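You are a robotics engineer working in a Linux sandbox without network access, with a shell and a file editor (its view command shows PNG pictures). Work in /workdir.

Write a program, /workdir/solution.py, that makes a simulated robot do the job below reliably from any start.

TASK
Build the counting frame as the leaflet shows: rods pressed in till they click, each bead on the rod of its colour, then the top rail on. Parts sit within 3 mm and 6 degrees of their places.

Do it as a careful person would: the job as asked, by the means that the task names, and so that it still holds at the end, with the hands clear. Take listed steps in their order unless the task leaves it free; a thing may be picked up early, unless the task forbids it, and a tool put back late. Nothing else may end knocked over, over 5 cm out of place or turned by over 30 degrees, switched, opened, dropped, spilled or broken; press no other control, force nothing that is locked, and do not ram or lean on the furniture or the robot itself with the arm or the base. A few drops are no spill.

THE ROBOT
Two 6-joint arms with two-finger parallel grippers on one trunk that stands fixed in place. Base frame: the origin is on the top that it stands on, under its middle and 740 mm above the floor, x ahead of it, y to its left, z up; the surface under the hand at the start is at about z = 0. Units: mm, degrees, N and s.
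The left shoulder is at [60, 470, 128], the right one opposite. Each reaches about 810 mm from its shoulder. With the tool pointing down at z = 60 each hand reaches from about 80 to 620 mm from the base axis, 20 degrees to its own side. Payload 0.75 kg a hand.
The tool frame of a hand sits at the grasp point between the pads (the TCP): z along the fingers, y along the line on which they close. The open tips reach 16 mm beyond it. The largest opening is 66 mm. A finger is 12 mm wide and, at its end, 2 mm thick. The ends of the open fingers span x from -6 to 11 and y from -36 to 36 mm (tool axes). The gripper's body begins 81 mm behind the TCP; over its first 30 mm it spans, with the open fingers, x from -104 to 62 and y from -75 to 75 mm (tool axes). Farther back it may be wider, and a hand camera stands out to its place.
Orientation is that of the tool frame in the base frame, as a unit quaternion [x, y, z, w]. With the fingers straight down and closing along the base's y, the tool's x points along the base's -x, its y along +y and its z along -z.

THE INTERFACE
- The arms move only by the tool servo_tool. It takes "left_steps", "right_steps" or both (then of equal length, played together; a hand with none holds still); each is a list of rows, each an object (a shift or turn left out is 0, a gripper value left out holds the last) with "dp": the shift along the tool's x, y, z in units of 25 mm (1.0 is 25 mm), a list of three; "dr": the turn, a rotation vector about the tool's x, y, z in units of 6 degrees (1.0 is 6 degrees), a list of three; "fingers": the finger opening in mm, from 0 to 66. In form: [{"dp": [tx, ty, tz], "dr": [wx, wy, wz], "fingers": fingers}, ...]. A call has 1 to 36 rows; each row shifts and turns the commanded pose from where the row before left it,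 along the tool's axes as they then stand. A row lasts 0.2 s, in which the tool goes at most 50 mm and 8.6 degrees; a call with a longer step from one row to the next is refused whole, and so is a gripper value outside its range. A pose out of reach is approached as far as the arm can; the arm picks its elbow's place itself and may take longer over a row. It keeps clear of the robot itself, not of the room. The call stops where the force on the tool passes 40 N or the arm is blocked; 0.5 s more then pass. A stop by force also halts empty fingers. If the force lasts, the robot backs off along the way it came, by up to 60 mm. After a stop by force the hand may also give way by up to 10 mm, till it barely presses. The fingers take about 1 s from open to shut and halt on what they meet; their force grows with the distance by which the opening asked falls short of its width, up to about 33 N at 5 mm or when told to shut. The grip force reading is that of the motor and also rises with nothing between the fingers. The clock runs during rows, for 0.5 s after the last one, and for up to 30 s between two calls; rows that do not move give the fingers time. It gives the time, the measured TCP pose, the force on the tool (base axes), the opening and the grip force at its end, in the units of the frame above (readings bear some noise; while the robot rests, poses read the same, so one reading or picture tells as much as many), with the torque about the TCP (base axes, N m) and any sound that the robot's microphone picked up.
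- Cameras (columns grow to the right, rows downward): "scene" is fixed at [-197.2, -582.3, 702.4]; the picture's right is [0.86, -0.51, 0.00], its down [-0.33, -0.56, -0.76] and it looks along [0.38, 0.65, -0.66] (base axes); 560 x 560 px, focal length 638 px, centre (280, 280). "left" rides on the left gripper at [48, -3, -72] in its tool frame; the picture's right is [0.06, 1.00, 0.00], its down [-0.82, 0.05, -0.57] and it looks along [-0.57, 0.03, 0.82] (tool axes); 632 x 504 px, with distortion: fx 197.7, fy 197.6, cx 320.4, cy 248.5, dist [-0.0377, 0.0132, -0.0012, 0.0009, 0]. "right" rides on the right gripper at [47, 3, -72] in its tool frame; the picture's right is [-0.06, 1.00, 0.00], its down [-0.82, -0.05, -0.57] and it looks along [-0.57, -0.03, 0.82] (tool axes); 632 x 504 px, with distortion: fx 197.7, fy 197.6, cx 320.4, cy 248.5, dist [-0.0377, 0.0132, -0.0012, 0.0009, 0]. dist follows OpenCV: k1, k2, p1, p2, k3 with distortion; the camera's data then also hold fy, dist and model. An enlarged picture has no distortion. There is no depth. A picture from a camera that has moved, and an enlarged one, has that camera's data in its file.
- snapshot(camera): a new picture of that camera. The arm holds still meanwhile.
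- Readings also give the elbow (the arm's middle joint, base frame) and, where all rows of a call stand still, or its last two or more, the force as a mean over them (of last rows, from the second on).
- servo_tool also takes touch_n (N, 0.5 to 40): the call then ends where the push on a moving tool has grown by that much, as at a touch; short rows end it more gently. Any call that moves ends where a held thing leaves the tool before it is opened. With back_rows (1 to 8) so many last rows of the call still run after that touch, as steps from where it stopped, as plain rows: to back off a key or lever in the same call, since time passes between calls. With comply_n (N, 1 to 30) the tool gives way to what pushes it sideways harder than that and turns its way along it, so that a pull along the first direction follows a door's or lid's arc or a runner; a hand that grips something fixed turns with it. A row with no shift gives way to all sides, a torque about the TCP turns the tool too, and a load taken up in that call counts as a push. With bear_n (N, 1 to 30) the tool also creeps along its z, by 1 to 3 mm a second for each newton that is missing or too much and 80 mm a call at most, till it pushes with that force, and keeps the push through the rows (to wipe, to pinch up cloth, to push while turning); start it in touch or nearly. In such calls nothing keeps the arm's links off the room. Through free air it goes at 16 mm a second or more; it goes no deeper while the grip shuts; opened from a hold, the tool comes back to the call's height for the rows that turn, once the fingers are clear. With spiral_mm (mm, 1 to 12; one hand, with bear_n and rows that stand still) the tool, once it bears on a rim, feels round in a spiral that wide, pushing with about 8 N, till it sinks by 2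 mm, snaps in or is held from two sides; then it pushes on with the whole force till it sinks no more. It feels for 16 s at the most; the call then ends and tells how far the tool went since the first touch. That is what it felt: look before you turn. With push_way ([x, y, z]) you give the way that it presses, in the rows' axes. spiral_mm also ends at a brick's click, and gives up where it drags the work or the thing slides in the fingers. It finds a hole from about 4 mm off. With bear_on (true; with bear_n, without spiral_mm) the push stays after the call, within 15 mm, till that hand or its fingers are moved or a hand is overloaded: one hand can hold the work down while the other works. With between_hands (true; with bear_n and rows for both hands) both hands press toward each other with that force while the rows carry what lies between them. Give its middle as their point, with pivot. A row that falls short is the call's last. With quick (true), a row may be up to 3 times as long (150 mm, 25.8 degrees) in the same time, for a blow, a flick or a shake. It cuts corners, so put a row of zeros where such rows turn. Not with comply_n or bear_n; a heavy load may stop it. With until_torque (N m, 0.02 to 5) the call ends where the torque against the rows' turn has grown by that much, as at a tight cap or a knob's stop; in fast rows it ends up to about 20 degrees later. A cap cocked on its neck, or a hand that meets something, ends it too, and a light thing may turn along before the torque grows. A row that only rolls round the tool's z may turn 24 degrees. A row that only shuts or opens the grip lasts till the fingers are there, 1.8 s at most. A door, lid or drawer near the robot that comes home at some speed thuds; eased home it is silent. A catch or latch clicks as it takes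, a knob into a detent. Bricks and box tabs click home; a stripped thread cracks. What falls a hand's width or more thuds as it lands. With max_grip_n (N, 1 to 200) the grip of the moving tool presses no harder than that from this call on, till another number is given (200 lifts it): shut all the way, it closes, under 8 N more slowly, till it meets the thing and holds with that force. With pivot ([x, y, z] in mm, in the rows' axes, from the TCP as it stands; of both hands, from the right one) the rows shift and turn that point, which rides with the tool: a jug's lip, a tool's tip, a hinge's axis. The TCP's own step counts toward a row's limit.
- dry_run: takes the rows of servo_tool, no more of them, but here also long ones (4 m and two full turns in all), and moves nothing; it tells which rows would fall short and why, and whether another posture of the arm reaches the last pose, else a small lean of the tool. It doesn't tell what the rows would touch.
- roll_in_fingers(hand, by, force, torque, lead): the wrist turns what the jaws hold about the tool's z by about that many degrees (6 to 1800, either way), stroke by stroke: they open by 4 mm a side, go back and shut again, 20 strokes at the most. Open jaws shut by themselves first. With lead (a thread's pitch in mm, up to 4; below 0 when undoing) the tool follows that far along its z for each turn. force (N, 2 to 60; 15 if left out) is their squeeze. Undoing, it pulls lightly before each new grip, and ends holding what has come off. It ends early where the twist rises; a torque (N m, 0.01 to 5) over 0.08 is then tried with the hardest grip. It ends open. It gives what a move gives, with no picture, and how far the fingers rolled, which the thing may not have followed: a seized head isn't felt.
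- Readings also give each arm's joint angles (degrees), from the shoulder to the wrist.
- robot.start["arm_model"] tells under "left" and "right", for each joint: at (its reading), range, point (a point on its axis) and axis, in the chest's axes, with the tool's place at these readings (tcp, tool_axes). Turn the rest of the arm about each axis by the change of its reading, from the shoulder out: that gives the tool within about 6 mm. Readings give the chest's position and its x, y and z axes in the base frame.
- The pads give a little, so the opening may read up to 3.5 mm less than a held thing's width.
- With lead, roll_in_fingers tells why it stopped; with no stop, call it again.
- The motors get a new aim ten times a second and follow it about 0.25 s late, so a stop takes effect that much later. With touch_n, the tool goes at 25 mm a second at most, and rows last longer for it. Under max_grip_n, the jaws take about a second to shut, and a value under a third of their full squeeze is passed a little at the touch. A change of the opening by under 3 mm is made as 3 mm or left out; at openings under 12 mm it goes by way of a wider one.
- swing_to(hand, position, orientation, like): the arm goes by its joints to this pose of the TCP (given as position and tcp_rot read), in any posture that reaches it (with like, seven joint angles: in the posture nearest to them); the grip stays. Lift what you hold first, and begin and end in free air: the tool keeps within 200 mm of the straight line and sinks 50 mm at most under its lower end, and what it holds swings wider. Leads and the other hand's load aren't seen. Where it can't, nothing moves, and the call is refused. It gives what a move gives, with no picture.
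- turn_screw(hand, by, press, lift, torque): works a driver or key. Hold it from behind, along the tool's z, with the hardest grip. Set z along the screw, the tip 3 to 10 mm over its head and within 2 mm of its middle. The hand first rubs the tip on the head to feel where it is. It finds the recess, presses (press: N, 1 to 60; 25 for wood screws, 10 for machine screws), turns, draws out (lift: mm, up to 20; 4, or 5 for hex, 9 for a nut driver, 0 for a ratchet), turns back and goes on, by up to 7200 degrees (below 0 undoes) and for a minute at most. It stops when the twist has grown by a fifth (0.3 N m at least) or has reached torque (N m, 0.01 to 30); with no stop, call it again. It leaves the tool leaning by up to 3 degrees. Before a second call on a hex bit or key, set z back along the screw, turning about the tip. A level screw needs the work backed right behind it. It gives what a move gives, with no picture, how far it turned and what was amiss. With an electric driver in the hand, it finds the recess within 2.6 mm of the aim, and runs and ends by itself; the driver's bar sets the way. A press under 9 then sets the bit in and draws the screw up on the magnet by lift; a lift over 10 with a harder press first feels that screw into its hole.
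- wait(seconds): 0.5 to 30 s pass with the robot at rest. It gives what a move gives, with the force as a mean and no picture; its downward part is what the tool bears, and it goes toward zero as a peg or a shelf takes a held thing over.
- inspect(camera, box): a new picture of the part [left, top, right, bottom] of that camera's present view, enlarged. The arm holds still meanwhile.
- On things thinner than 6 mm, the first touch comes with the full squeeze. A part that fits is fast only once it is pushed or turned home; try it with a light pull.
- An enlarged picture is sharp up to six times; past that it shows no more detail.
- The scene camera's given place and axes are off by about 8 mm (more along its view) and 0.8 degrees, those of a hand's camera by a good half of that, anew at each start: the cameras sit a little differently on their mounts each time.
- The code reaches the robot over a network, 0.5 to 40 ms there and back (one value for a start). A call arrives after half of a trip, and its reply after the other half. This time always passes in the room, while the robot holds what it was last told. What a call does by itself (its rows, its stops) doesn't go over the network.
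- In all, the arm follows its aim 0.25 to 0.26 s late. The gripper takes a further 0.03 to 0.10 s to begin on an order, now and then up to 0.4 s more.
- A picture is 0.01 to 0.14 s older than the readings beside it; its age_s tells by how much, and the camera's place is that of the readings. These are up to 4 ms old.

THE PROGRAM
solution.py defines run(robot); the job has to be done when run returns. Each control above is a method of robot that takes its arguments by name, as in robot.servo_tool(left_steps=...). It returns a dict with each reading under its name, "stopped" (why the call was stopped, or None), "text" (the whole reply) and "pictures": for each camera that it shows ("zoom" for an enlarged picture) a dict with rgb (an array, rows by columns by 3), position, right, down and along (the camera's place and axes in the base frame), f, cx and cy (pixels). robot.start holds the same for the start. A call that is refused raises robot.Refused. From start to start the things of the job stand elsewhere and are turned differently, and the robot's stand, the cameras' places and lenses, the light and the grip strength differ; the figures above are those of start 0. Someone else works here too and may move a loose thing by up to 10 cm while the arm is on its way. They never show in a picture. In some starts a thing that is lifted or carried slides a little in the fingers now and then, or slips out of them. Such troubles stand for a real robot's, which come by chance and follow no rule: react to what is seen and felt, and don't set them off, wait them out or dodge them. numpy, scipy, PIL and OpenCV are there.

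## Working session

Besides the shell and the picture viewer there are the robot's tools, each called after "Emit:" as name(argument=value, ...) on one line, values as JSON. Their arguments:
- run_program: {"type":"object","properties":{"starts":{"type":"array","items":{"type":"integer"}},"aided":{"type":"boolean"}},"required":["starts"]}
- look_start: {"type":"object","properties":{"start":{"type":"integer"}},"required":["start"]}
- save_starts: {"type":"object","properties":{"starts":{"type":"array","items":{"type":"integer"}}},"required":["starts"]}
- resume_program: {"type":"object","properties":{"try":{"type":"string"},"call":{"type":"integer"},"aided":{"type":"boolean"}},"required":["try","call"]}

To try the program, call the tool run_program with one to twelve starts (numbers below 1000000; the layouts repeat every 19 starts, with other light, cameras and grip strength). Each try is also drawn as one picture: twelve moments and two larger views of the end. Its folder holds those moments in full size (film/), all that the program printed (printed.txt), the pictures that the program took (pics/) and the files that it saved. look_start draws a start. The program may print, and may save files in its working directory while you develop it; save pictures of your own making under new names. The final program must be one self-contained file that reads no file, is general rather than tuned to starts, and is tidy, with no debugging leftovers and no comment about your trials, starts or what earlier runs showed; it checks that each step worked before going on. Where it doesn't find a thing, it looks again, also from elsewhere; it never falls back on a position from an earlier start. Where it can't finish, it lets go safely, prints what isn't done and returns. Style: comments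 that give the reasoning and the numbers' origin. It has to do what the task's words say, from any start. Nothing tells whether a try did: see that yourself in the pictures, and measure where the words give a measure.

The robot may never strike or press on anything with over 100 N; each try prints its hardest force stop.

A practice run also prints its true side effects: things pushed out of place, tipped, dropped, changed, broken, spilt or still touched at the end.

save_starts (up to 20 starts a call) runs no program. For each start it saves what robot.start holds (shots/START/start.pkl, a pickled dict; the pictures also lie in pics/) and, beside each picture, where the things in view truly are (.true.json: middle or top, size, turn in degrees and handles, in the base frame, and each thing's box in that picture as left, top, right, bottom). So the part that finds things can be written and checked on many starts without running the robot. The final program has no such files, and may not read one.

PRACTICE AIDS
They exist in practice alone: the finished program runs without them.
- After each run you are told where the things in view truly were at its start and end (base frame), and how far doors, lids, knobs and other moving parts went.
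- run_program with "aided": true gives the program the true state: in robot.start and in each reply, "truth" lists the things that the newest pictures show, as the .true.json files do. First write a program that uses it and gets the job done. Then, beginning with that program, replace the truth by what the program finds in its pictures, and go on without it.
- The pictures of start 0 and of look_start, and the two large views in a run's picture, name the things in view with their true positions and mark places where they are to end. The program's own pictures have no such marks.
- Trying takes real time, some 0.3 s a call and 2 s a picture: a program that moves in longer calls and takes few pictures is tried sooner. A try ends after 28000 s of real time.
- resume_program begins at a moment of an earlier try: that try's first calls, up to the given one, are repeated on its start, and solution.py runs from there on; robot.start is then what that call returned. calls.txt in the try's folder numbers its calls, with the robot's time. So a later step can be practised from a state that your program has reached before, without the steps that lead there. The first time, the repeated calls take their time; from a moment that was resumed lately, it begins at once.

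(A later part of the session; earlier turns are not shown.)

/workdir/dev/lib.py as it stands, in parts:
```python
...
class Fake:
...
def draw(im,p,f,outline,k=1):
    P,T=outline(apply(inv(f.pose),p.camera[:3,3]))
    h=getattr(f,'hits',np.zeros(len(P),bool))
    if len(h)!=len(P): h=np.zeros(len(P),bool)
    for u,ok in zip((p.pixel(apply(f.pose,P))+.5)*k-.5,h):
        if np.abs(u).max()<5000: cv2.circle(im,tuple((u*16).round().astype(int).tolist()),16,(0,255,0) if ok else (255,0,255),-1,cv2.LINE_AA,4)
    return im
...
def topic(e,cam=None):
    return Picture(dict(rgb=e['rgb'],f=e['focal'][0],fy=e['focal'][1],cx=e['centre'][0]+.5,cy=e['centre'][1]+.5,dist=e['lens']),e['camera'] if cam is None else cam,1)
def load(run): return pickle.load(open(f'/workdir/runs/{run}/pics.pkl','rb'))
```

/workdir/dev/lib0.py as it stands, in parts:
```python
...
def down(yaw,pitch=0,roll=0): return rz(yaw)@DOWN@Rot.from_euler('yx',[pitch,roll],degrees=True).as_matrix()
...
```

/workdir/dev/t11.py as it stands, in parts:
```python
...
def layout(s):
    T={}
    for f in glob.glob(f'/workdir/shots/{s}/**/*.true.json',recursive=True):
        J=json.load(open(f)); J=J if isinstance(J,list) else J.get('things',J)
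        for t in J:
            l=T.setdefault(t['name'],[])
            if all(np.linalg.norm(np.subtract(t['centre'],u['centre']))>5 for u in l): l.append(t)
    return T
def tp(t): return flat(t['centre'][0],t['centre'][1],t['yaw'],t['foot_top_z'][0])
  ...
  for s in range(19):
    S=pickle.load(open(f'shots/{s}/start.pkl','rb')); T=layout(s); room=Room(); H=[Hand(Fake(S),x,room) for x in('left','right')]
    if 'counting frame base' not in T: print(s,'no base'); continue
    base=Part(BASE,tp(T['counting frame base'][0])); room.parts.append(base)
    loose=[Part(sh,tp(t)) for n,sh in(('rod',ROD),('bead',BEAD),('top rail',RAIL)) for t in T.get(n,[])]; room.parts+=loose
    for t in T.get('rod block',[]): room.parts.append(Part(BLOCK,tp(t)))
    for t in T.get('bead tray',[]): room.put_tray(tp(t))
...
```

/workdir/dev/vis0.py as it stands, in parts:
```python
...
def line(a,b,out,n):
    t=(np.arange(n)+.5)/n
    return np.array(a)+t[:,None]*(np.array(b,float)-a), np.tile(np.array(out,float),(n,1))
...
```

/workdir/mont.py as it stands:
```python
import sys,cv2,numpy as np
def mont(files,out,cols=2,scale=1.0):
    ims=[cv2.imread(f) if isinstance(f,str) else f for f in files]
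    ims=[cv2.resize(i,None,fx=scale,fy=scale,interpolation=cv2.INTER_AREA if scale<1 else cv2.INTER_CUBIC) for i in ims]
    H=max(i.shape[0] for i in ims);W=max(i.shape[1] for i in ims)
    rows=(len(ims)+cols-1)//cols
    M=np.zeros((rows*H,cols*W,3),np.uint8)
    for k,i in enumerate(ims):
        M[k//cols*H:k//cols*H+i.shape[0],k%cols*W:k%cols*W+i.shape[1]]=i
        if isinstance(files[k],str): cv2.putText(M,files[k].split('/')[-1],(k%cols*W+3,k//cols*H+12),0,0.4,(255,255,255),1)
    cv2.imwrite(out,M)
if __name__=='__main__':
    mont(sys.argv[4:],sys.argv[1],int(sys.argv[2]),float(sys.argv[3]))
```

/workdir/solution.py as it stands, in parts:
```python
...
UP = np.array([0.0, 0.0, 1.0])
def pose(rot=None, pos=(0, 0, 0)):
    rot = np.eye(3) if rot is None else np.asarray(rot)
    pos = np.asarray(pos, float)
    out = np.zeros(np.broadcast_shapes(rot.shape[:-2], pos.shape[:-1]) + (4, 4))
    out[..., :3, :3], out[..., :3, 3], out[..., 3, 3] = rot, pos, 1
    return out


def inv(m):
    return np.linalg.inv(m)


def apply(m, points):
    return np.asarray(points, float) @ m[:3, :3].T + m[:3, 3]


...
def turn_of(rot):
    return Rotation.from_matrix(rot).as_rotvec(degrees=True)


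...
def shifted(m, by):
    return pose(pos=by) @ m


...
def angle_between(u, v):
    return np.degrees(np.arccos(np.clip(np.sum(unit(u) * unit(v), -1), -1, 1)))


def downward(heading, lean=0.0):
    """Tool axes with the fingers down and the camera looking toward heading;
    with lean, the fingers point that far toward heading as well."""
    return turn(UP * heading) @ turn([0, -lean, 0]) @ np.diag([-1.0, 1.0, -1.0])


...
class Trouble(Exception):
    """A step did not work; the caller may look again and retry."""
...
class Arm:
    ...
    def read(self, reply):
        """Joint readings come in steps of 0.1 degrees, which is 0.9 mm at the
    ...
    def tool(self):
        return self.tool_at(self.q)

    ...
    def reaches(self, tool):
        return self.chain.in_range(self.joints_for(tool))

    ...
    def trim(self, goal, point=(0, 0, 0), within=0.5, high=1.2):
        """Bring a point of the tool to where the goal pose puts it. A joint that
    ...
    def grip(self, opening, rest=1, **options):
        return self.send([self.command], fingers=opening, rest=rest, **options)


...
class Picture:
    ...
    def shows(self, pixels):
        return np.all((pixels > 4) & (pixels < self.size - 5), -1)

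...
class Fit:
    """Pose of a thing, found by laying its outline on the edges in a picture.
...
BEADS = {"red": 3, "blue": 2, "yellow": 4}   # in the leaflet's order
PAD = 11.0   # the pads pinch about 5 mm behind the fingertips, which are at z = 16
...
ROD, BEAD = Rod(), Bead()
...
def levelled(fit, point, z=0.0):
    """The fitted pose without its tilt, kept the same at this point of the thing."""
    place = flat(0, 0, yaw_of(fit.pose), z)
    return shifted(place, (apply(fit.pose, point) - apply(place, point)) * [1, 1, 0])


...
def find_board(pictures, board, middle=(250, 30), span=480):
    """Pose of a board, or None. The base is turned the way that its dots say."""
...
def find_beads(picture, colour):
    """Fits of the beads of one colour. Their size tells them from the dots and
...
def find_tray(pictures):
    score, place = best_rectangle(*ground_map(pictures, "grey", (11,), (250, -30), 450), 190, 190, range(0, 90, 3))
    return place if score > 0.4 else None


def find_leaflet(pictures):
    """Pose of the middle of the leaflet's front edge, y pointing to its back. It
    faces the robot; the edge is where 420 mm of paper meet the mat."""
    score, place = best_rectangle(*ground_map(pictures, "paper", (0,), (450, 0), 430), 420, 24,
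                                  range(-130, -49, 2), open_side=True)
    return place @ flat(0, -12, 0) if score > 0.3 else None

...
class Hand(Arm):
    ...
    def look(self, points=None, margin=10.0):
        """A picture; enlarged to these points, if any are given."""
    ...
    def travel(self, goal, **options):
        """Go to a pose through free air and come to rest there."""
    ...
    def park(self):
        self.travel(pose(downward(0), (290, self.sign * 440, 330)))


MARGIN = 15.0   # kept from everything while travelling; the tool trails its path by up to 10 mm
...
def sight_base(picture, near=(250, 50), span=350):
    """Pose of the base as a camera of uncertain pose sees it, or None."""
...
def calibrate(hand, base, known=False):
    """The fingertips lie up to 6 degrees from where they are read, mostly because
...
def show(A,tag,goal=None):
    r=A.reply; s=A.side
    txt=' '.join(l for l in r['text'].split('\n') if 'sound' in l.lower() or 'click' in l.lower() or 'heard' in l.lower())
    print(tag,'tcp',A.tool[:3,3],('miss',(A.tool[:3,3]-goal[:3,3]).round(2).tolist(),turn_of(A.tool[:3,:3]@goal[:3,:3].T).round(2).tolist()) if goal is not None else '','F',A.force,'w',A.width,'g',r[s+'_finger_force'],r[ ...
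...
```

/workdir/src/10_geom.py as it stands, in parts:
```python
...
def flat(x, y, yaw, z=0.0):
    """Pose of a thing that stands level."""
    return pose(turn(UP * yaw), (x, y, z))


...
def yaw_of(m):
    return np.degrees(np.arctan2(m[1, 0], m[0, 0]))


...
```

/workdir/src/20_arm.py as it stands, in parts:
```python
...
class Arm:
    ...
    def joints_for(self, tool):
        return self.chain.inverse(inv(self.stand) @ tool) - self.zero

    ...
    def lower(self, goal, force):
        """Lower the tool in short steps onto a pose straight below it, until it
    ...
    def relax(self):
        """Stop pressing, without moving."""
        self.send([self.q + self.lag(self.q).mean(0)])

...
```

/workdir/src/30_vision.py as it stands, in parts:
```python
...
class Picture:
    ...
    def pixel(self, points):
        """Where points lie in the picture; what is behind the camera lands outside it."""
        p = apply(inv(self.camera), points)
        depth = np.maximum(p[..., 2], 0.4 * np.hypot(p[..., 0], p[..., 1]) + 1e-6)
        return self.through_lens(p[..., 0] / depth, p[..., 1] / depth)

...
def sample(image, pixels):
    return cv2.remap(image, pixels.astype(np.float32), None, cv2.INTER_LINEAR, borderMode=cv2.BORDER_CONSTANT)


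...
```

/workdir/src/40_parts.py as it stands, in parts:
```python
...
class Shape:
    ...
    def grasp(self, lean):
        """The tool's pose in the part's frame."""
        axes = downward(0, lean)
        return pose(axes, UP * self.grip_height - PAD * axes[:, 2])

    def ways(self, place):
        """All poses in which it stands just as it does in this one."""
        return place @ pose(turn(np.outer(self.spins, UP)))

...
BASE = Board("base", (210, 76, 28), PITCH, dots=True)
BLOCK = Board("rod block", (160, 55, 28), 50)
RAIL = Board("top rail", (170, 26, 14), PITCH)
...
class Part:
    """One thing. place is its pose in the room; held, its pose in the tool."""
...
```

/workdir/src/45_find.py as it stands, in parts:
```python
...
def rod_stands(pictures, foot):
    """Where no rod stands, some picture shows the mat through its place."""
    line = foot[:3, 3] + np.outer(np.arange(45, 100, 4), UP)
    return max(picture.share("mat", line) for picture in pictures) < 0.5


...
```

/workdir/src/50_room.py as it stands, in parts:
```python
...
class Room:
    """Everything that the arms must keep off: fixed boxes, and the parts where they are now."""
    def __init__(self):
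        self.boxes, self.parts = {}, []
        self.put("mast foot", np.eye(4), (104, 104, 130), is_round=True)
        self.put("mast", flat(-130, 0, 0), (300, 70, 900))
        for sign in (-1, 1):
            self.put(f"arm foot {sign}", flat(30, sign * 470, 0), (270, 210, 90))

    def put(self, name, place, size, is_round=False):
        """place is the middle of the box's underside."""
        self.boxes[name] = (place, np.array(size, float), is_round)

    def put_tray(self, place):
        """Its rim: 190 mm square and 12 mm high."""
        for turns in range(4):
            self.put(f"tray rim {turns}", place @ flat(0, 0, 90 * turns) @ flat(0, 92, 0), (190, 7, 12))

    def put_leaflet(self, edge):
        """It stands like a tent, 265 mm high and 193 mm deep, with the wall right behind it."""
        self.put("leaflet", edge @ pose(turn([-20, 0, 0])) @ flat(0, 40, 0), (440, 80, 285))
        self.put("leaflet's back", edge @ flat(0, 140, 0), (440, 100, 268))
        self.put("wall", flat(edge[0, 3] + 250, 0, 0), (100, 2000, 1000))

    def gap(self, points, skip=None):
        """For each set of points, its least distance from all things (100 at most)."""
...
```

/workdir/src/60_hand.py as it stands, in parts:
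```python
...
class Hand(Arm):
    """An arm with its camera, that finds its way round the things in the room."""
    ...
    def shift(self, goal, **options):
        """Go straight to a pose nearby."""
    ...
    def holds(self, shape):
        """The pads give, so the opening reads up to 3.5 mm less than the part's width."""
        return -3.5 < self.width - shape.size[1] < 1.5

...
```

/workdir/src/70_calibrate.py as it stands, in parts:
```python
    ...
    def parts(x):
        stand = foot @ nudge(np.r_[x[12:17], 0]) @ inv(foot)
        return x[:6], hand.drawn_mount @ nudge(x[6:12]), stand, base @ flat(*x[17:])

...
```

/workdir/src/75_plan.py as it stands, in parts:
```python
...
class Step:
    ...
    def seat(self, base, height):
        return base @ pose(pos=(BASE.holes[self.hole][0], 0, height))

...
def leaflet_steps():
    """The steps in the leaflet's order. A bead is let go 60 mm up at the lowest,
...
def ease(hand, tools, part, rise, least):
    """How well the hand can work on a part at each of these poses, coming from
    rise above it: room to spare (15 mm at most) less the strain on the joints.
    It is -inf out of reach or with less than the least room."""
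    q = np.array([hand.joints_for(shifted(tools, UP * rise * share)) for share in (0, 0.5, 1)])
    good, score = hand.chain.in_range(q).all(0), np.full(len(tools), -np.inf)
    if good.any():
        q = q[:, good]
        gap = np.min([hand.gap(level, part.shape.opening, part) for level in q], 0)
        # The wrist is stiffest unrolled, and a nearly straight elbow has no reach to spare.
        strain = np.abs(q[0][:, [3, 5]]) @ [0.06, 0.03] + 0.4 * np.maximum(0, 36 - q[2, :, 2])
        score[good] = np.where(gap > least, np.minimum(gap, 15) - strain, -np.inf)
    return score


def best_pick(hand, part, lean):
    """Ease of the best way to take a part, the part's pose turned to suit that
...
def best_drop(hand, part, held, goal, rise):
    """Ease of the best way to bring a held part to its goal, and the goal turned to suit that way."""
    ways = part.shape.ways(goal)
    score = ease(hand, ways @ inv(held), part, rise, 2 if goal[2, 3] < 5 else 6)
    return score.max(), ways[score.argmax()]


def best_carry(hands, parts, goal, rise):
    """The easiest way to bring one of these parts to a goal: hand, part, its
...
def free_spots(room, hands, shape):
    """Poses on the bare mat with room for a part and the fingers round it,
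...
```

```bash
cd /workdir && cat > dev/t12.py <<'E'
from t11 import *
for s in (7,10,4,6):
    S=pickle.load(open(f'shots/{s}/start.pkl','rb')); T=layout(s); room=Room(); H=[Hand(Fake(S),x,room) for x in('left','right')]
    base=Part(BASE,tp(T['counting frame base'][0])); room.parts.append(base); rail=Part(RAIL,tp(T['top rail'][0]))
    for t in T.get('rod block',[]): room.parts.append(Part(BLOCK,tp(t)))
    for t in T.get('leaflet',[]): room.put_leaflet(tp(t)@flat(0,-95,0))
    sts=leaflet_steps()
    for st in sts[:-1]: room.parts.append(Part(st.shape,st.seat(base.place,st.ends)))
    st=sts[-1]; print(s,'base',base.place[:2,3],yaw_of(base.place),'rail',rail.place[:2,3],yaw_of(rail.place))
    for h in H[:1]:
        for lean in RAIL.leans:
            a,way,held=best_pick(h,rail,lean); tools=RAIL.ways(rail.place)@RAIL.grasp(lean)
            print(h.side,lean,round(a,1),round(best_drop(h,rail,held,st.seat(base.place,st.free),st.rise)[0],1),h.joints_for(tools).round(0).tolist(),h.gap(h.joints_for(tools),44))
E
python3 dev/t12.py
```

```text
7 base [161. 103.] 64.0 rail [181. 345.] 51.0
left 0 -inf 13.8 [[46.0, -18.0, 154.0, 0.0, 44.0, 97.0], [46.0, -18.0, 154.0, 0.0, 44.0, -83.0]] [-16.75 -16.56]
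left 10 -inf 13.1 [[57.0, -16.0, 152.0, -13.0, 47.0, 118.0], [34.0, -17.0, 154.0, 14.0, 45.0, -105.0]] [-17.15 -16.03]
left -10 -inf 13.5 [[34.0, -17.0, 154.0, 14.0, 45.0, 75.0], [57.0, -16.0, 152.0, -13.0, 47.0, -62.0]] [-16.22 -16.97]
left 20 -inf 12.2 [[67.0, -11.0, 151.0, -22.0, 52.0, 134.0], [23.0, -14.0, 154.0, 26.0, 49.0, -125.0]] [-15.36 -15.92]
left -20 -inf 13.3 [[22.0, -14.0, 154.0, 26.0, 49.0, 55.0], [67.0, -11.0, 151.0, -22.0, 52.0, -46.0]] [-16.1  -15.46]
left 30 -inf 11.0 [[75.0, -4.0, 148.0, -28.0, 58.0, 146.0], [13.0, -8.0, 152.0, 33.0, 55.0, -140.0]] [ -7.69 -15.33]
left -30 -inf 11.9 [[13.0, -8.0, 152.0, 33.0, 55.0, 40.0], [75.0, -4.0, 148.0, -28.0, 58.0, -34.0]] [-15.45  -7.53]
left 40 -inf 9.5 [[81.0, 3.0, 145.0, -32.0, 65.0, 155.0], [5.0, -0.0, 150.0, 38.0, 61.0, -152.0]] [ -0.95 -12.71]
left -40 -inf 9.4 [[5.0, -0.0, 150.0, 38.0, 61.0, 28.0], [81.0, 3.0, 145.0, -32.0, 65.0, -25.0]] [-12.75  -0.74]
10 base [211.  94.] -140.0 rail [142. 355.] -170.0
left 0 -inf 12.8 [[54.0, -26.0, 159.0, 0.0, 47.0, -116.0], [54.0, -26.0, 159.0, 0.0, 47.0, 64.0]] [-30.98 -30.99]
left 10 -inf 12.0 [[43.0, -20.0, 156.0, 10.0, 51.0, -134.0], [69.0, -28.0, 161.0, -14.0, 46.0, 89.0]] [-32.17 -32.64]
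left -10 -inf 12.5 [[69.0, -28.0, 161.0, -14.0, 46.0, -91.0], [43.0, -20.0, 156.0, 10.0, 51.0, 46.0]] [-32.68 -32.18]
left 20 -inf 11.1 [[34.0, -13.0, 153.0, 17.0, 56.0, -147.0], [85.0, -26.0, 163.0, -27.0, 48.0, 114.0]] [-31.66 -32.87]
left -20 -inf 12.1 [[85.0, -26.0, 163.0, -27.0, 48.0, -66.0], [34.0, -13.0, 153.0, 17.0, 56.0, 33.0]] [-32.86 -31.67]
left 30 -inf 10.1 [[27.0, -5.0, 149.0, 20.0, 62.0, -156.0], [99.0, -19.0, 163.0, -36.0, 53.0, 136.0]] [-28.91 -34.28]
left -30 -inf 10.6 [[99.0, -19.0, 163.0, -36.0, 53.0, -44.0], [27.0, -5.0, 149.0, 20.0, 62.0, 24.0]] [-41.65 -28.92]
left 40 -inf 9.2 [[23.0, 3.0, 145.0, 22.0, 68.0, -162.0], [110.0, -10.0, 162.0, -41.0, 58.0, 152.0]] [-25.58 -43.4 ]
left -40 -inf 10.3 [[110.0, -10.0, 162.0, -41.0, 58.0, -28.0], [23.0, 3.0, 145.0, 22.0, 68.0, 18.0]] [-43.79 -25.58]
4 base [190.  25.] 109.0 rail [120. 320.] -53.0
left 0 -inf 14.9 [[68.0, -21.0, 156.0, 0.0, 45.0, 15.0], [68.0, -21.0, 156.0, 0.0, 45.0, -165.0]] [-12.03 -11.98]
left 10 -inf 14.9 [[73.0, -29.0, 162.0, -5.0, 38.0, 24.0], [65.0, -13.0, 150.0, 3.0, 53.0, -169.0]] [-18.31  -2.03]
left -10 -inf 14.9 [[65.0, -13.0, 150.0, 3.0, 53.0, 11.0], [73.0, -29.0, 162.0, -5.0, 38.0, -156.0]] [ -1.93 -18.27]
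left 20 -inf 14.8 [[80.0, -36.0, 168.0, -17.0, 31.0, 40.0], [64.0, -5.0, 144.0, 4.0, 61.0, -172.0]] [-29.98   8.61]
left -20 8.2 14.9 [[64.0, -5.0, 144.0, 4.0, 61.0, 8.0], [80.0, -36.0, 168.0, -17.0, 31.0, -140.0]] [  8.7  -32.02]
left 30 -inf 14.7 [[93.0, -42.0, 174.0, -40.0, 30.0, 72.0], [62.0, 3.0, 138.0, 5.0, 68.0, -174.0]] [-36.65  18.85]
left -30 14.5 -inf [[62.0, 3.0, 138.0, 5.0, 68.0, 6.0], [93.0, -42.0, 174.0, -40.0, 30.0, -108.0]] [ 18.94 -41.7 ]
left 40 -inf 14.3 [[117.0, -40.0, 179.0, -63.0, 41.0, 114.0], [61.0, 11.0, 132.0, 6.0, 76.0, -175.0]] [-43.46  24.23]
left -40 14.5 -inf [[61.0, 11.0, 132.0, 6.0, 76.0, 5.0], [117.0, -40.0, 180.0, -63.0, 41.0, -66.0]] [ 16.38 -44.44]
6 base [251.  26.] 22.0 rail [ 71. 305.] -144.0
left 0 -inf 12.3 [[86.0, -20.0, 155.0, 0.0, 45.0, -58.0], [86.0, -20.0, 155.0, 0.0, 45.0, 122.0]] [-2.49 -2.44]
left 10 -1.7 11.6 [[74.0, -23.0, 158.0, 14.0, 42.0, -80.0], [96.0, -15.0, 151.0, -10.0, 50.0, 138.0]] [-9.17  3.02]
left -10 1.3 11.9 [[96.0, -15.0, 151.0, -10.0, 50.0, -42.0], [74.0, -23.0, 158.0, 14.0, 42.0, 100.0]] [  3.12 -10.39]
left 20 6.4 10.8 [[61.0, -23.0, 161.0, 30.0, 44.0, -105.0], [103.0, -8.0, 147.0, -16.0, 57.0, 149.0]] [-17.8   10.69]
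left -20 10.0 11.5 [[103.0, -8.0, 147.0, -16.0, 57.0, -31.0], [61.0, -23.0, 161.0, 30.0, 44.0, 75.0]] [ 10.47 -32.07]
left 30 9.2 10.1 [[47.0, -18.0, 162.0, 42.0, 49.0, -129.0], [108.0, -0.0, 143.0, -19.0, 64.0, 157.0]] [-34.38  14.16]
left -30 13.2 11.0 [[108.0, -0.0, 143.0, -19.0, 64.0, -23.0], [47.0, -18.0, 162.0, 42.0, 49.0, 51.0]] [ 13.83 -41.48]
left 40 8.9 9.4 [[35.0, -10.0, 162.0, 48.0, 55.0, -147.0], [112.0, 7.0, 139.0, -21.0, 71.0, 162.0]] [-43.53  18.35]
left -40 13.2 9.9 [[112.0, 7.0, 139.0, -21.0, 70.0, -18.0], [35.0, -10.0, 162.0, 48.0, 54.0, 33.0]] [ 18.41 -43.83]
```

```bash
cd /workdir && cat > dev/t13.py <<'E'
from lib import *
ims=[]
for run,i,c in (('014_start12',0,(40,470)),('014_start18',0,(40,470)),('014_start12',1,(40,470)),('014_start12',0,(0,0)),('014_start12',3,(0,0)),('014_start12',1,(0,0))):
    E=load(run); p=topic(E[i])
    st=np.arange(-180,180,0.75); g=np.stack(np.meshgrid(c[0]+st,c[1]+st),-1)
    im=sample(p.rgb,p.pixel(np.insert(g,2,0,-1))); im=np.ascontiguousarray((np.clip(im,0,1)**0.6*255).astype(np.uint8)[...,::-1])
    for k in range(-150,151,50):
        u=int((k+180)/0.75); cv2.line(im,(u,0),(u,480),(0,255,255),1); cv2.line(im,(0,u),(480,u),(0,255,255),1)
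        cv2.putText(im,str(c[0]+k),(u,12),0,.4,(0,0,255)); cv2.putText(im,str(c[1]+k),(0,u),0,.4,(0,0,255))
    print(p.camera[:3,3]); ims.append(im)
mont(ims,'v/a.png',3,1)
E
python3 dev/t13.py; python3 -c "
import cv2
a=cv2.imread('/workdir/shots/10/pics/000_scene.png');b=cv2.imread('/workdir/shots/7/pics/000_scene.png')
import numpy as np
im=np.hstack([cv2.resize(x[60:400,0:340],None,fx=2.2,fy=2.2) for x in (a,b)]); cv2.imwrite('/workdir/v/b.png',(255*(im/255.)**0.6).astype(np.uint8))"
```

```text
[ 36.02 226.46 410.22]
[ 43.82 226.66 403.76]
[208.34 223.99 402.54]
[ 36.02 226.46 410.22]
[  41.57 -225.02  412.01]
[208.34 223.99 402.54]
```

View /workdir/v/a.png

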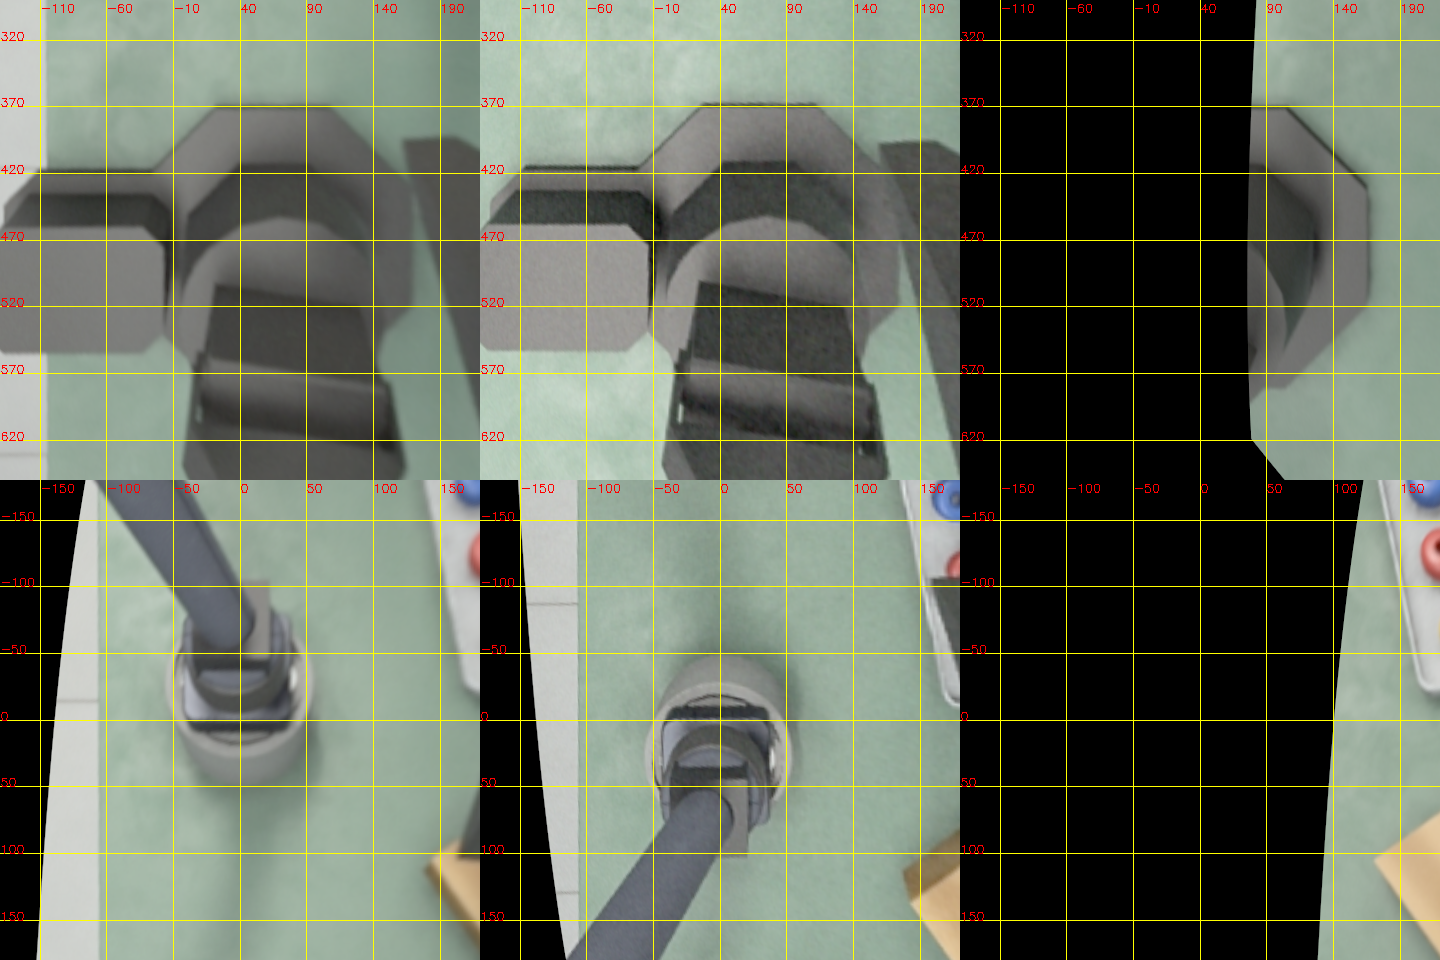

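View /workdir/v/b.png

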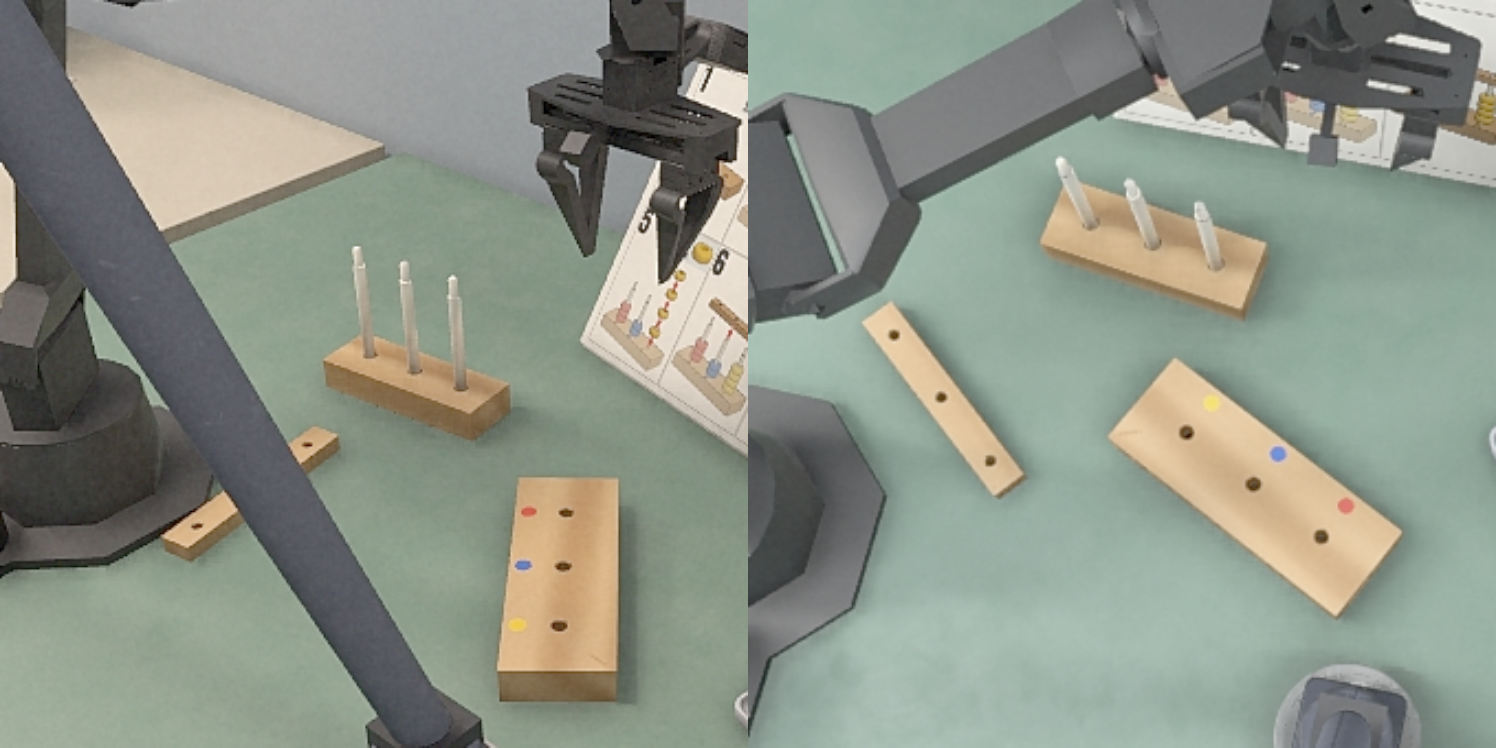

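```bash
cd /workdir && python3 - <<'E'
def sub(f,a,b,n=1):
    s=open(f).read(); assert a in s,(f,a); open(f,'w').write(s.replace(a,b,n))
f='src/50_room.py'
sub(f,'''        for sign in (-1, 1):
            self.put(f"arm foot {sign}", flat(30, sign * 470, 0), (270, 210, 90))
''','''        for y in (-470, 470):
            self.put(f"arm's plate {y}", flat(62, y, 0), (206, 206, 7), is_round=True)
            self.put(f"arm's turret {y}", flat(62, y, 0), (128, 128, 160), is_round=True)
            self.put(f"arm's case {y}", flat(-70, y, 0), (140, 104, 65))
''')
f='src/75_plan.py'
sub(f,"0.4 * np.maximum(0, 36 - q[2, :, 2])","0.4 * np.maximum(0, 30 - q[2, :, 2])")
E
cat > src/80_job.py <<'E'

# -------------------------------------------------------------------- the job

# Where the left hand looks round from: x, y, heading and lean, 330 mm up; the
# right hand does so mirrored. The second set is for what the first didn't show.
STATIONS = ([(80, 230, 0, -8), (260, 230, 0, 0), (370, 230, 0, 18)],
            [(150, 120, -60, 10), (300, 150, -45, 15), (160, 260, 90, 0), (330, 330, 45, 10)])


class Job:
    def __init__(self, robot):
        self.room = Room()
        self.hands = [Hand(robot, side, self.room) for side in ("left", "right")]
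        self.todo = leaflet_steps()
        self.base = self.block = None
        self.built = {}   # the parts on the base, by their steps

    # ---- knowing where things are

    def loose(self, shape, colour=None):
        return [part for part in self.room.parts if part.shape is shape and part.colour == colour
                and part.held is None and part not in self.built.values()]

    def set_base(self, place):
        self.base.place = place
        for step, part in self.built.items():
            part.place = step.seat(place, step.ends)

    def call_on(self, hand):
        """Only one hand is over the table at a time."""
        for other in self.hands:
            if other is not hand:
                other.park()

    def views(self, stations):
        for hand in self.hands:
            self.call_on(hand)
            for x, y, heading, lean in stations:
                goal = pose(downward(hand.sign * heading, lean), (x, hand.sign * y, 330))
                if hand.reaches(goal) and hand.gap(hand.joints_for(goal))[0] > MARGIN:
                    hand.travel(goal)
                    yield hand.look()

    def get_ready(self):
        """Until the table has been looked over, the hands stay above the tallest
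        thing on it, the leaflet."""
        self.room.put("unseen", flat(500, 0, 0), (800, 1000, 270))
        for hand in self.hands:
            hand.shift(pose(hand.tool[:3, :3], (*hand.tool[:2, 3], 330)))
        sights = (sight_base(picture) for stations in STATIONS for picture in self.views(stations))
        place = next((sight for sight in sights if sight is not None), None)
        if place is None:
            raise Trouble("the base isn't to be seen")
        place = flat(*place[:2, 3], yaw_of(place))
        for hand in self.hands:
            self.call_on(hand)
            place = calibrate(hand, place, known=hand is not self.hands[0])
        self.base = Part(BASE, place)

    def survey(self):
        """Find everything afresh; from more places if the next part doesn't show."""
        pictures, step = [], self.todo[0]
        for stations in STATIONS:
            pictures += self.views(stations)
            base, leaflet, tray = find_board(pictures, BASE), find_leaflet(pictures), find_tray(pictures)
            if base is None or leaflet is None:
                continue
            self.room.boxes.pop("unseen", None)
            self.room.put_leaflet(leaflet)
            if tray is not None:
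                self.room.put_tray(tray)
            self.set_base(base)
            held = [hand.part for hand in self.hands if hand.part]
            self.room.parts = [self.base, *self.built.values(), *held]
            self.room.parts += self.find_loose(pictures)
            if held or self.loose(step.shape, step.colour):
                return
        raise Trouble(f"no {step}, or the base or the leaflet, is to be seen")

    def find_loose(self, pictures):
        found = [Part(board, place) for board in (BLOCK, RAIL) if (place := find_board(pictures, board)) is not None]
        boards = [self.base, *found]
        for block in (part for part in boards if part.shape is BLOCK):
            feet = [block.place @ pose(pos=hole - UP * (ROD.sunk + 1)) for hole in BLOCK.holes]
            found += [Part(ROD, foot) for foot in feet if rod_stands(pictures, foot)]
        holes = apply(self.base.place, BASE.holes)
        for colour in BEADS:
            found += [Part(BEAD, place, colour) for place in find_beads(pictures, colour, boards)
                      if np.linalg.norm(holes[:, :2] - place[:2, 3], axis=1).min() > 15]
        return found

    def check_unmoved(self, picture):
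        """Someone may have moved a thing: then the mat shows where it was."""
        for part in self.room.parts:
            if isinstance(part.shape, Board) and part.held is None and part.place[2, 3] < 5:
                if part.shape.shows(picture, part.place, "mat") > 0.2:
                    raise Trouble(f"the {part} isn't where it was")

    def locate(self, hand, part):
        """Take a close look at a part that should be under the hand."""
        picture = hand.look(apply(part.place, part.shape.corners))
        fit = part.shape.fit(picture, part.place)
        if fit is None:
            raise Trouble(f"the {part} isn't where it was")
        return fit

    def measure_grip(self, hand):
        """A part shifts as the fingers shut and may slide on the way, so see how it sits in them."""
        part = hand.part
        shape, guess = part.shape, hand.tool @ part.held
        picture = hand.look(apply(guess, shape.corners), margin=6)
        fit = Fit(picture, shape.held_outline, guess, (4, 1, 4, 1.5, 5, 0.01 if shape.is_round else 1.5), 3,
                  UP * shape.grip_height)
        if fit.support > 0.4:
            part.held = inv(hand.tool) @ fit.pose
        return fit

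    # ---- handling parts

    def pick(self, hand, part, way, held):
        shape, part.place = part.shape, way
        self.call_on(hand)
        hand.grip(shape.opening, rest=0)
        hand.travel(shifted(way @ inv(held), UP * shape.clear), self.check_unmoved)
        fit = self.locate(hand, part)
        part.place = fit.pose if shape is ROD else levelled(fit, UP * shape.size[2], fit.pose[2, 3])
        goal = part.place @ inv(held)
        hand.shift(shifted(goal, UP * 3), touch_n=20)
        hand.trim(goal, (0, 0, PAD), within=0.8)
        hand.grip(0, rest=2)
        if not hand.holds(shape):
            hand.grip(shape.opening)
            raise Trouble(f"the fingers didn't shut on the {part}")
        hand.part, part.held = part, held
        hand.shift(shifted(hand.tool, UP * shape.clear))

    def let_go(self, hand, place, rise):
        part, above = hand.part, shifted(hand.tool, UP * rise)
        hand.relax()
        hand.grip(part.shape.opening, rest=2)
        hand.part, part.held, part.place = None, None, place
        hand.shift(above)

    def lay_aside(self, hand, spot):
        part = hand.part
        _, way = best_drop(hand, part, part.held, spot, part.shape.clear)
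        hand.travel(shifted(way @ inv(part.held), UP * part.shape.clear), self.check_unmoved)
        self.measure_grip(hand)
        goal = way @ inv(part.held)
        hand.shift(shifted(goal, UP * 5))
        hand.lower(shifted(goal, -UP), 5)
        self.let_go(hand, way, part.shape.clear)

    def fetch(self, step):
        """Take up a part for this step. Where neither hand reaches both the part and
        the base, one lays it on the mat for the other."""
        parts, goal = self.loose(step.shape, step.colour), step.seat(self.base.place, step.free)
        if not parts:
            raise Trouble(f"no {step} is left")
        plan = best_carry(self.hands, parts, goal, step.rise)
        if plan is None and step.shape is not ROD:
            for spot in free_spots(self.room, self.hands, step.shape)[:12]:
                first = best_carry(self.hands, parts, spot, step.shape.clear)
                if first and best_carry(self.hands, [Part(step.shape, spot)], goal, step.rise):
                    self.pick(*first)
                    self.lay_aside(first[0], spot)
                    plan = best_carry(self.hands, [first[1]], goal, step.rise)
                    break
        if plan is None:
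            raise Trouble(f"the {step} is out of reach")
        self.pick(*plan)
        return plan[0]

    def aim(self, hand, step):
        """The tool's pose for letting the part go, from fresh looks at the base and the part."""
        part = hand.part
        score, way = best_drop(hand, part, part.held, step.seat(self.base.place, step.free), step.rise)
        if score == -np.inf:
            raise Trouble(f"the {step} can't be put on as it is held")
        own = inv(self.base.place) @ way
        hand.travel(shifted(way @ inv(part.held), UP * step.rise), self.check_unmoved)
        self.set_base(levelled(self.locate(hand, self.base), BASE.holes[step.hole]))
        self.measure_grip(hand)
        return self.base.place @ own @ inv(part.held)

    def thread(self, hand, step):
        """Bring the held part into its hole or onto its rod, lifting it and taking
        aim again when it catches. Gives the tool's pose for letting go."""
        for _ in range(4):
            goal = self.aim(hand, step)
            ready = shifted(goal, UP * (step.meets + 2.5 - step.free))
            hand.shift(shifted(ready, UP * 3))
            hand.trim(ready, hand.part.held[:3, 3])
            # A rod is in after 12 mm, the rail likewise; a bead has to pass the rod's shoulder, 16 mm down.
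            depth = 24 if step.shape is BEAD else 12
            if hand.lower(shifted(goal, UP * (step.meets - depth - step.free)), 9) < 2:
                return goal
            hand.shift(shifted(goal, UP * step.rise))
        raise Trouble(f"the {step} catches each time")

    def mount(self, hand, step):
        part, goal = hand.part, self.thread(hand, step)
        if step.shape is BEAD:
            hand.shift(goal)
        elif step.shape is ROD:
            hand.lower(shifted(goal, -4 * UP), 26)
        else:
            hand.lower(shifted(goal, -4 * UP), 12)
        self.let_go(hand, step.seat(self.base.place, step.ends), step.rise)
        self.set_base(levelled(self.locate(hand, self.base), BASE.holes[step.hole]))
        part.place = step.seat(self.base.place, step.ends)
        self.check_built(hand, step, part)
        self.built[step] = part

    def check_built(self, hand, step, part):
        if step.shape is ROD and not hand.clicked:
            raise Trouble(f"the {step} didn't click")
        self.locate(hand, part)

    def do(self, step):
        hand = next((hand for hand in self.hands if hand.part), None) or self.fetch(step)
        self.call_on(hand)
        self.mount(hand, step)

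    def work(self):
        failures, surveyed = 0, False
        while self.todo and failures < 3:
            try:
                if self.base is None:
                    self.get_ready()
                if not surveyed:
                    self.survey()
                self.do(self.todo[0])
                self.todo.pop(0)
                failures, surveyed = 0, True
            except Trouble as trouble:
                print(f"Looking again: {trouble}.")
                failures, surveyed = failures + 1, False


def run(robot):
    job = Job(robot)
    job.work()
    for hand in job.hands:
        hand.park()
    print("Not done: " + ", ".join(map(str, job.todo)) + "." if job.todo else "The counting frame is built.")
E
cat > dev/log.py <<'E'

# ---- dev logging
import pickle,sys,traceback
np.set_printoptions(precision=2,suppress=True,linewidth=200)
PICS=[]; CTX=[]
def _wrap(cls,name,after=None,before=None):
    f=getattr(cls,name)
    def g(self,*a,**k):
        CTX.append(name)
        if before: before(self,*a,**k)
        try: r=f(self,*a,**k)
        finally: CTX.pop()
        if after: after(self,r,*a,**k)
        return r
    setattr(cls,name,g)
def _look(self,p,*a,**k):
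    PICS.append(dict(tag='/'.join(c for c in CTX if c not in('do','mount','fetch','thread','travel')),rgb=(p.rgb*255).clip(0,255).astype(np.uint8),focal=p.focal,centre=p.centre,lens=p.lens,camera=p.camera,tool=self.tool,side=self.side,q=self.q))
_wrap(Hand,'look',_look)
def _loc(self,f,hand,part):
    d=inv(part.place)@f.pose; PICS[-1].update(fit=f.pose,guess=part.place,shape=part.shape.name,colour=part.colour)
    print(f'   [{len(PICS)-1}] locate {part}: sup {f.support:.2f} d',d[:3,3],turn_of(d[:3,:3]))
def _loc0(self,hand,part): self._last=(part.place,part.shape.name)
_wrap(Job,'locate',_loc)
def _mg0(self,hand): hand._held0=hand.part.held
def _mg(self,f,hand):
    g=hand.tool@hand._held0; d=inv(g)@f.pose; h=UP*hand.part.shape.grip_height; PICS[-1].update(fit=f.pose,guess=g,shape=hand.part.shape.name,colour=hand.part.colour,held=True)
    print(f'   [{len(PICS)-1}] grip: sup {f.support:.2f} d',apply(d,h)-h,turn_of(d[:3,:3]),'tip',d[:3,3],'w',hand.width,'g',hand.reply[hand.side+'_finger_force'])
_wrap(Job,'measure_grip',_mg,_mg0)
def _trim(self,r,goal,point=(0,0,0),**k): print('   trim',r,apply(self.tool,point)-apply(goal,point),turn_of(self.tool[:3,:3]@goal[:3,:3].T))
_wrap(Arm,'trim',_trim)
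def _low0(self,goal,force): self._tr=[]
def _low(self,r,goal,force):
    pt=self.part.held[:3,3] if self.part else np.zeros(3)
    print(f'   lower {r:.1f} click {self.clicked} F',self.force,'lat/z:',' '.join(f'{np.linalg.norm((apply(t,pt)-apply(goal,pt))[:2]):.1f}/{t[2,3]-goal[2,3]:.0f}/{F[2]:.0f}' for t,F in self._tr))
_wrap(Arm,'lower',_low,_low0)
def _send(self,r,*a,**k):
    if CTX and 'lower' in CTX: self._tr.append((self.tool,self.force))
    t=[l for l in self.reply['text'].split('\n') if 'heard' in l or 'reach' in l]
    if not r or t: print('   !! send',CTX,r,self.reply['stopped'],t,'t',self.reply['t'],self.tool[:3,3])
_wrap(Arm,'send',_send)
_wrap(Job,'do',before=lambda s,st:print('STEP',st,'t',max(h.reply['t'] for h in s.hands)))
_wrap(Job,'pick',before=lambda s,h,p,way,held:print(f'  pick {p} {h.side} lean {angle_between(held[:3,2],-UP):.0f} at',way[:3,3],h.joints_for(way@inv(held)).round(0)))
_wrap(Job,'survey',lambda s,r:print('survey:',[(str(p),p.place[:3,3].round(0).tolist()) for p in s.room.parts if p not in s.built.values()]))
_wrap(Job,'get_ready',lambda s,r:print('ready',[(h.zero.round(1).tolist()) for h in s.hands],s.base.place[:2,3],yaw_of(s.base.place)))
for n in('aim','check_built','lay_aside','let_go','thread','mount','fetch'): _wrap(Job,n)
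_run=run
def run(robot):
    try: _run(robot)
    except Exception: traceback.print_exc(file=sys.stdout)
    finally:
        for e in PICS: e['jpg']=cv2.imencode('.jpg',e.pop('rgb')[...,::-1],[cv2.IMWRITE_JPEG_QUALITY,97])[1]
        pickle.dump(PICS,open('pics.pkl','wb'))
E
cat >> dev/lib.py <<'E'
def load(run):
    E=pickle.load(open(f'/workdir/runs/{run}/pics.pkl','rb'))
    for e in E:
        if 'jpg' in e: e['rgb']=np.ascontiguousarray(cv2.imdecode(e['jpg'],1)[...,::-1])
    return E
SH={s.name:s for s in(BASE,BLOCK,RAIL,ROD,BEAD)}
E
cat > dev/mp.py <<'E'
from lib import *
P=load(sys.argv[1].split('/')[-1]); sel=sys.argv[4:]; ims=[]
def chosen(i,e):
    for s in sel:
        if '-' in s and s[0].isdigit():
            a,b=s.split('-')
            if int(a)<=i<=int(b): return True
        elif s==str(i) or (not s.isdigit() and s in e['tag']): return True
    return not sel
for i,e in enumerate(P):
    if not chosen(i,e): continue
    im=np.ascontiguousarray(e['rgb'][...,::-1])
    if 'fit' in e:
        class F: pose=e['fit']
        sh=SH[e['shape']]; draw(im,topic(e),F,sh.held_outline if e.get('held') else sh.outline)
    cv2.putText(im,f"{i} {e['tag']}",(5,20),0,0.7,(255,255,255),2); ims.append(im)
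mont(ims,'/workdir/v/a.png',int(sys.argv[2]),float(sys.argv[3]))
E
python3 dev/t11.py; cat src/*.py dev/log.py > solution.py
```

```text
0 [137.  50.] l0 l0 l0 r0 r0 r10 r0 r0 r10 r10 r10 r10 l0 t 2.5
1 [257.  55.] l0 l0 l0 r0 r0 r10 r10 r10 r30 l30 relay0 r20 l0 t 3.6
2 [410.  34.] l0 l10 l10 r10 r10 r10 l30 r30 relay0 relay0 relay0 relay0 l10 t 4.7
3 [227.  34.] l0 l0 l0 r0 r0 r10 r0 r0 r0 r0 r10 r10 l0 t 2.0
4 [190.  25.] l0 l0 l0 r0 r0 r10 r0 r0 r10 r10 r10 r10 l0 t 2.4
5 [244.   7.] l0 l0 l0 r0 r0 r10 r0 r0 r0 r0 r10 r10 l0 t 2.7
6 [251.  26.] l0 l0 l0 r0 r0 r10 r0 r0 r10 r10 r10 r10 l10 t 2.8
7 [161. 103.] l0 l0 l0 r0 r0 r10 r10 r10 r30 l10 l20 r30 l0 t 2.9
8 [274.  33.] l0 l0 l0 r10 r10 r10 r0 r0 r0 r0 r10 r10 l0 t 2.0
9 [271.  66.] l0 l0 l0 r20 r20 r20 r10 r10 r10 r10 r10 r10 l0 t 2.5
10 [211.  94.] l0 l0 l0 l10 l20 r30 r10 r10 r0 r0 r10 r10 l30 t 3.2
11 [215.  94.] l0 l0 l0 r10 r10 r10 r10 r10 r30 l0 l20 l30 l0 t 2.8
12 [224. 177.] l0 l0 l0 l0 l10 r20 l0 l10 l30 l10 l20 relay0 l0 t 3.7
13 [335.  45.] l0 l0 l0 r30 r30 r20 r30 r30 r10 r10 r10 r10 l0 t 2.2
14 [227.  32.] l0 l0 l0 r10 r10 r30 r0 r0 r0 r0 r10 r10 l0 t 1.8
15 [288.  64.] l0 l0 l0 r30 r30 r30 r10 r10 r0 r0 r10 r10 l0 t 2.4
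16 [199. 250.] l0 l0 l0 l20 relay0 relay0 l30 l30 relay0 l20 l30 relay0 l0 t 3.9
17 [252. -12.] l0 l0 l0 r10 r10 r10 r0 r0 r0 r0 r10 r10 l0 t 2.2
18 [269.  71.] l0 l0 l0 l10 l30 r30 l10 r10 r0 r0 r0 r10 l0 t 3.3
```

Emit:
run_program(starts=[3])

```text
start 3: the program ran to its end; ended at 8 s after 4 calls; force stops 0; side effects: none; picture: runs/015_start3/film.png
truly, at the start (base frame, mm): counting frame base middle [227.0, 34.0, 14.0], turned -3.0 degrees; top rail middle [115.0, 267.0, 7.0], turned 68.0 degrees; bead middle [205.0, -182.0, 12.0], turned -129.0 degrees; bead middle [167.0, -224.0, 12.0], turned -129.0 degrees; bead middle [133.0, -268.0, 12.0], turned -129.0 degrees; bead middle [248.0, -214.0, 12.0], turned -129.0 degrees; bead middle [218.0, -261.0, 12.0], turned -129.0 degrees; bead middle [176.0, -306.0, 12.0], turned -129.0 degrees; bead middle [298.0, -254.0, 12.0], turned -129.0 degrees; bead middle [259.0, -301.0, 12.0], turned -129.0 degrees; bead middle [223.0, -342.0, 12.0], turned -129.0 degrees; rod middle [246.0, 288.0, 69.0], turned -81.0 degrees; rod middle [254.0, 238.0, 69.0], turned -81.0 degrees; rod middle [261.0, 189.0, 69.0], turned -81.0 degrees; leaflet middle [495.0, -69.0, 133.0], turned -95.0 degrees; rod block middle [254.0, 238.0, 14.0], turned -81.0 degrees
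truly, at the end (base frame, mm): counting frame base middle [227.0, 34.0, 14.0], turned -3.0 degrees; top rail middle [115.0, 267.0, 7.0], turned 68.0 degrees; bead middle [205.0, -182.0, 12.0], turned -129.0 degrees; bead middle [167.0, -224.0, 12.0], turned -129.0 degrees; bead middle [133.0, -268.0, 12.0], turned -129.0 degrees; bead middle [248.0, -214.0, 12.0], turned -129.0 degrees; bead middle [218.0, -261.0, 12.0], turned -129.0 degrees; bead middle [176.0, -306.0, 12.0], turned -129.0 degrees; bead middle [298.0, -254.0, 12.0], turned -129.0 degrees; bead middle [259.0, -301.0, 12.0], turned -129.0 degrees; bead middle [223.0, -342.0, 12.0], turned -129.0 degrees; rod middle [246.0, 288.0, 69.0], turned -81.0 degrees; rod middle [254.0, 238.0, 69.0], turned -81.0 degrees; rod middle [261.0, 189.0, 69.0], turned -81.0 degrees; rod block middle [254.0, 238.0, 14.0], turned -81.0 degrees; bead tray middle [214.0, -261.0, 6.0], turned -129.0 degrees
Looking again: the left hand doesn't reach that far.
Looking again: the left hand doesn't reach that far.
Looking again: the left hand doesn't reach that far.
Not done: rod at the red dot, rod at the blue dot, rod at the yellow dot, red bead at the red dot, red bead at the red dot, red bead at the red dot, blue bead at the blue dot, blue bead at the blue dot, yellow bead at the yellow dot, yellow bead at the yellow dot, yellow bead at the yellow dot, yellow bead at the yellow dot, top rail.
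```

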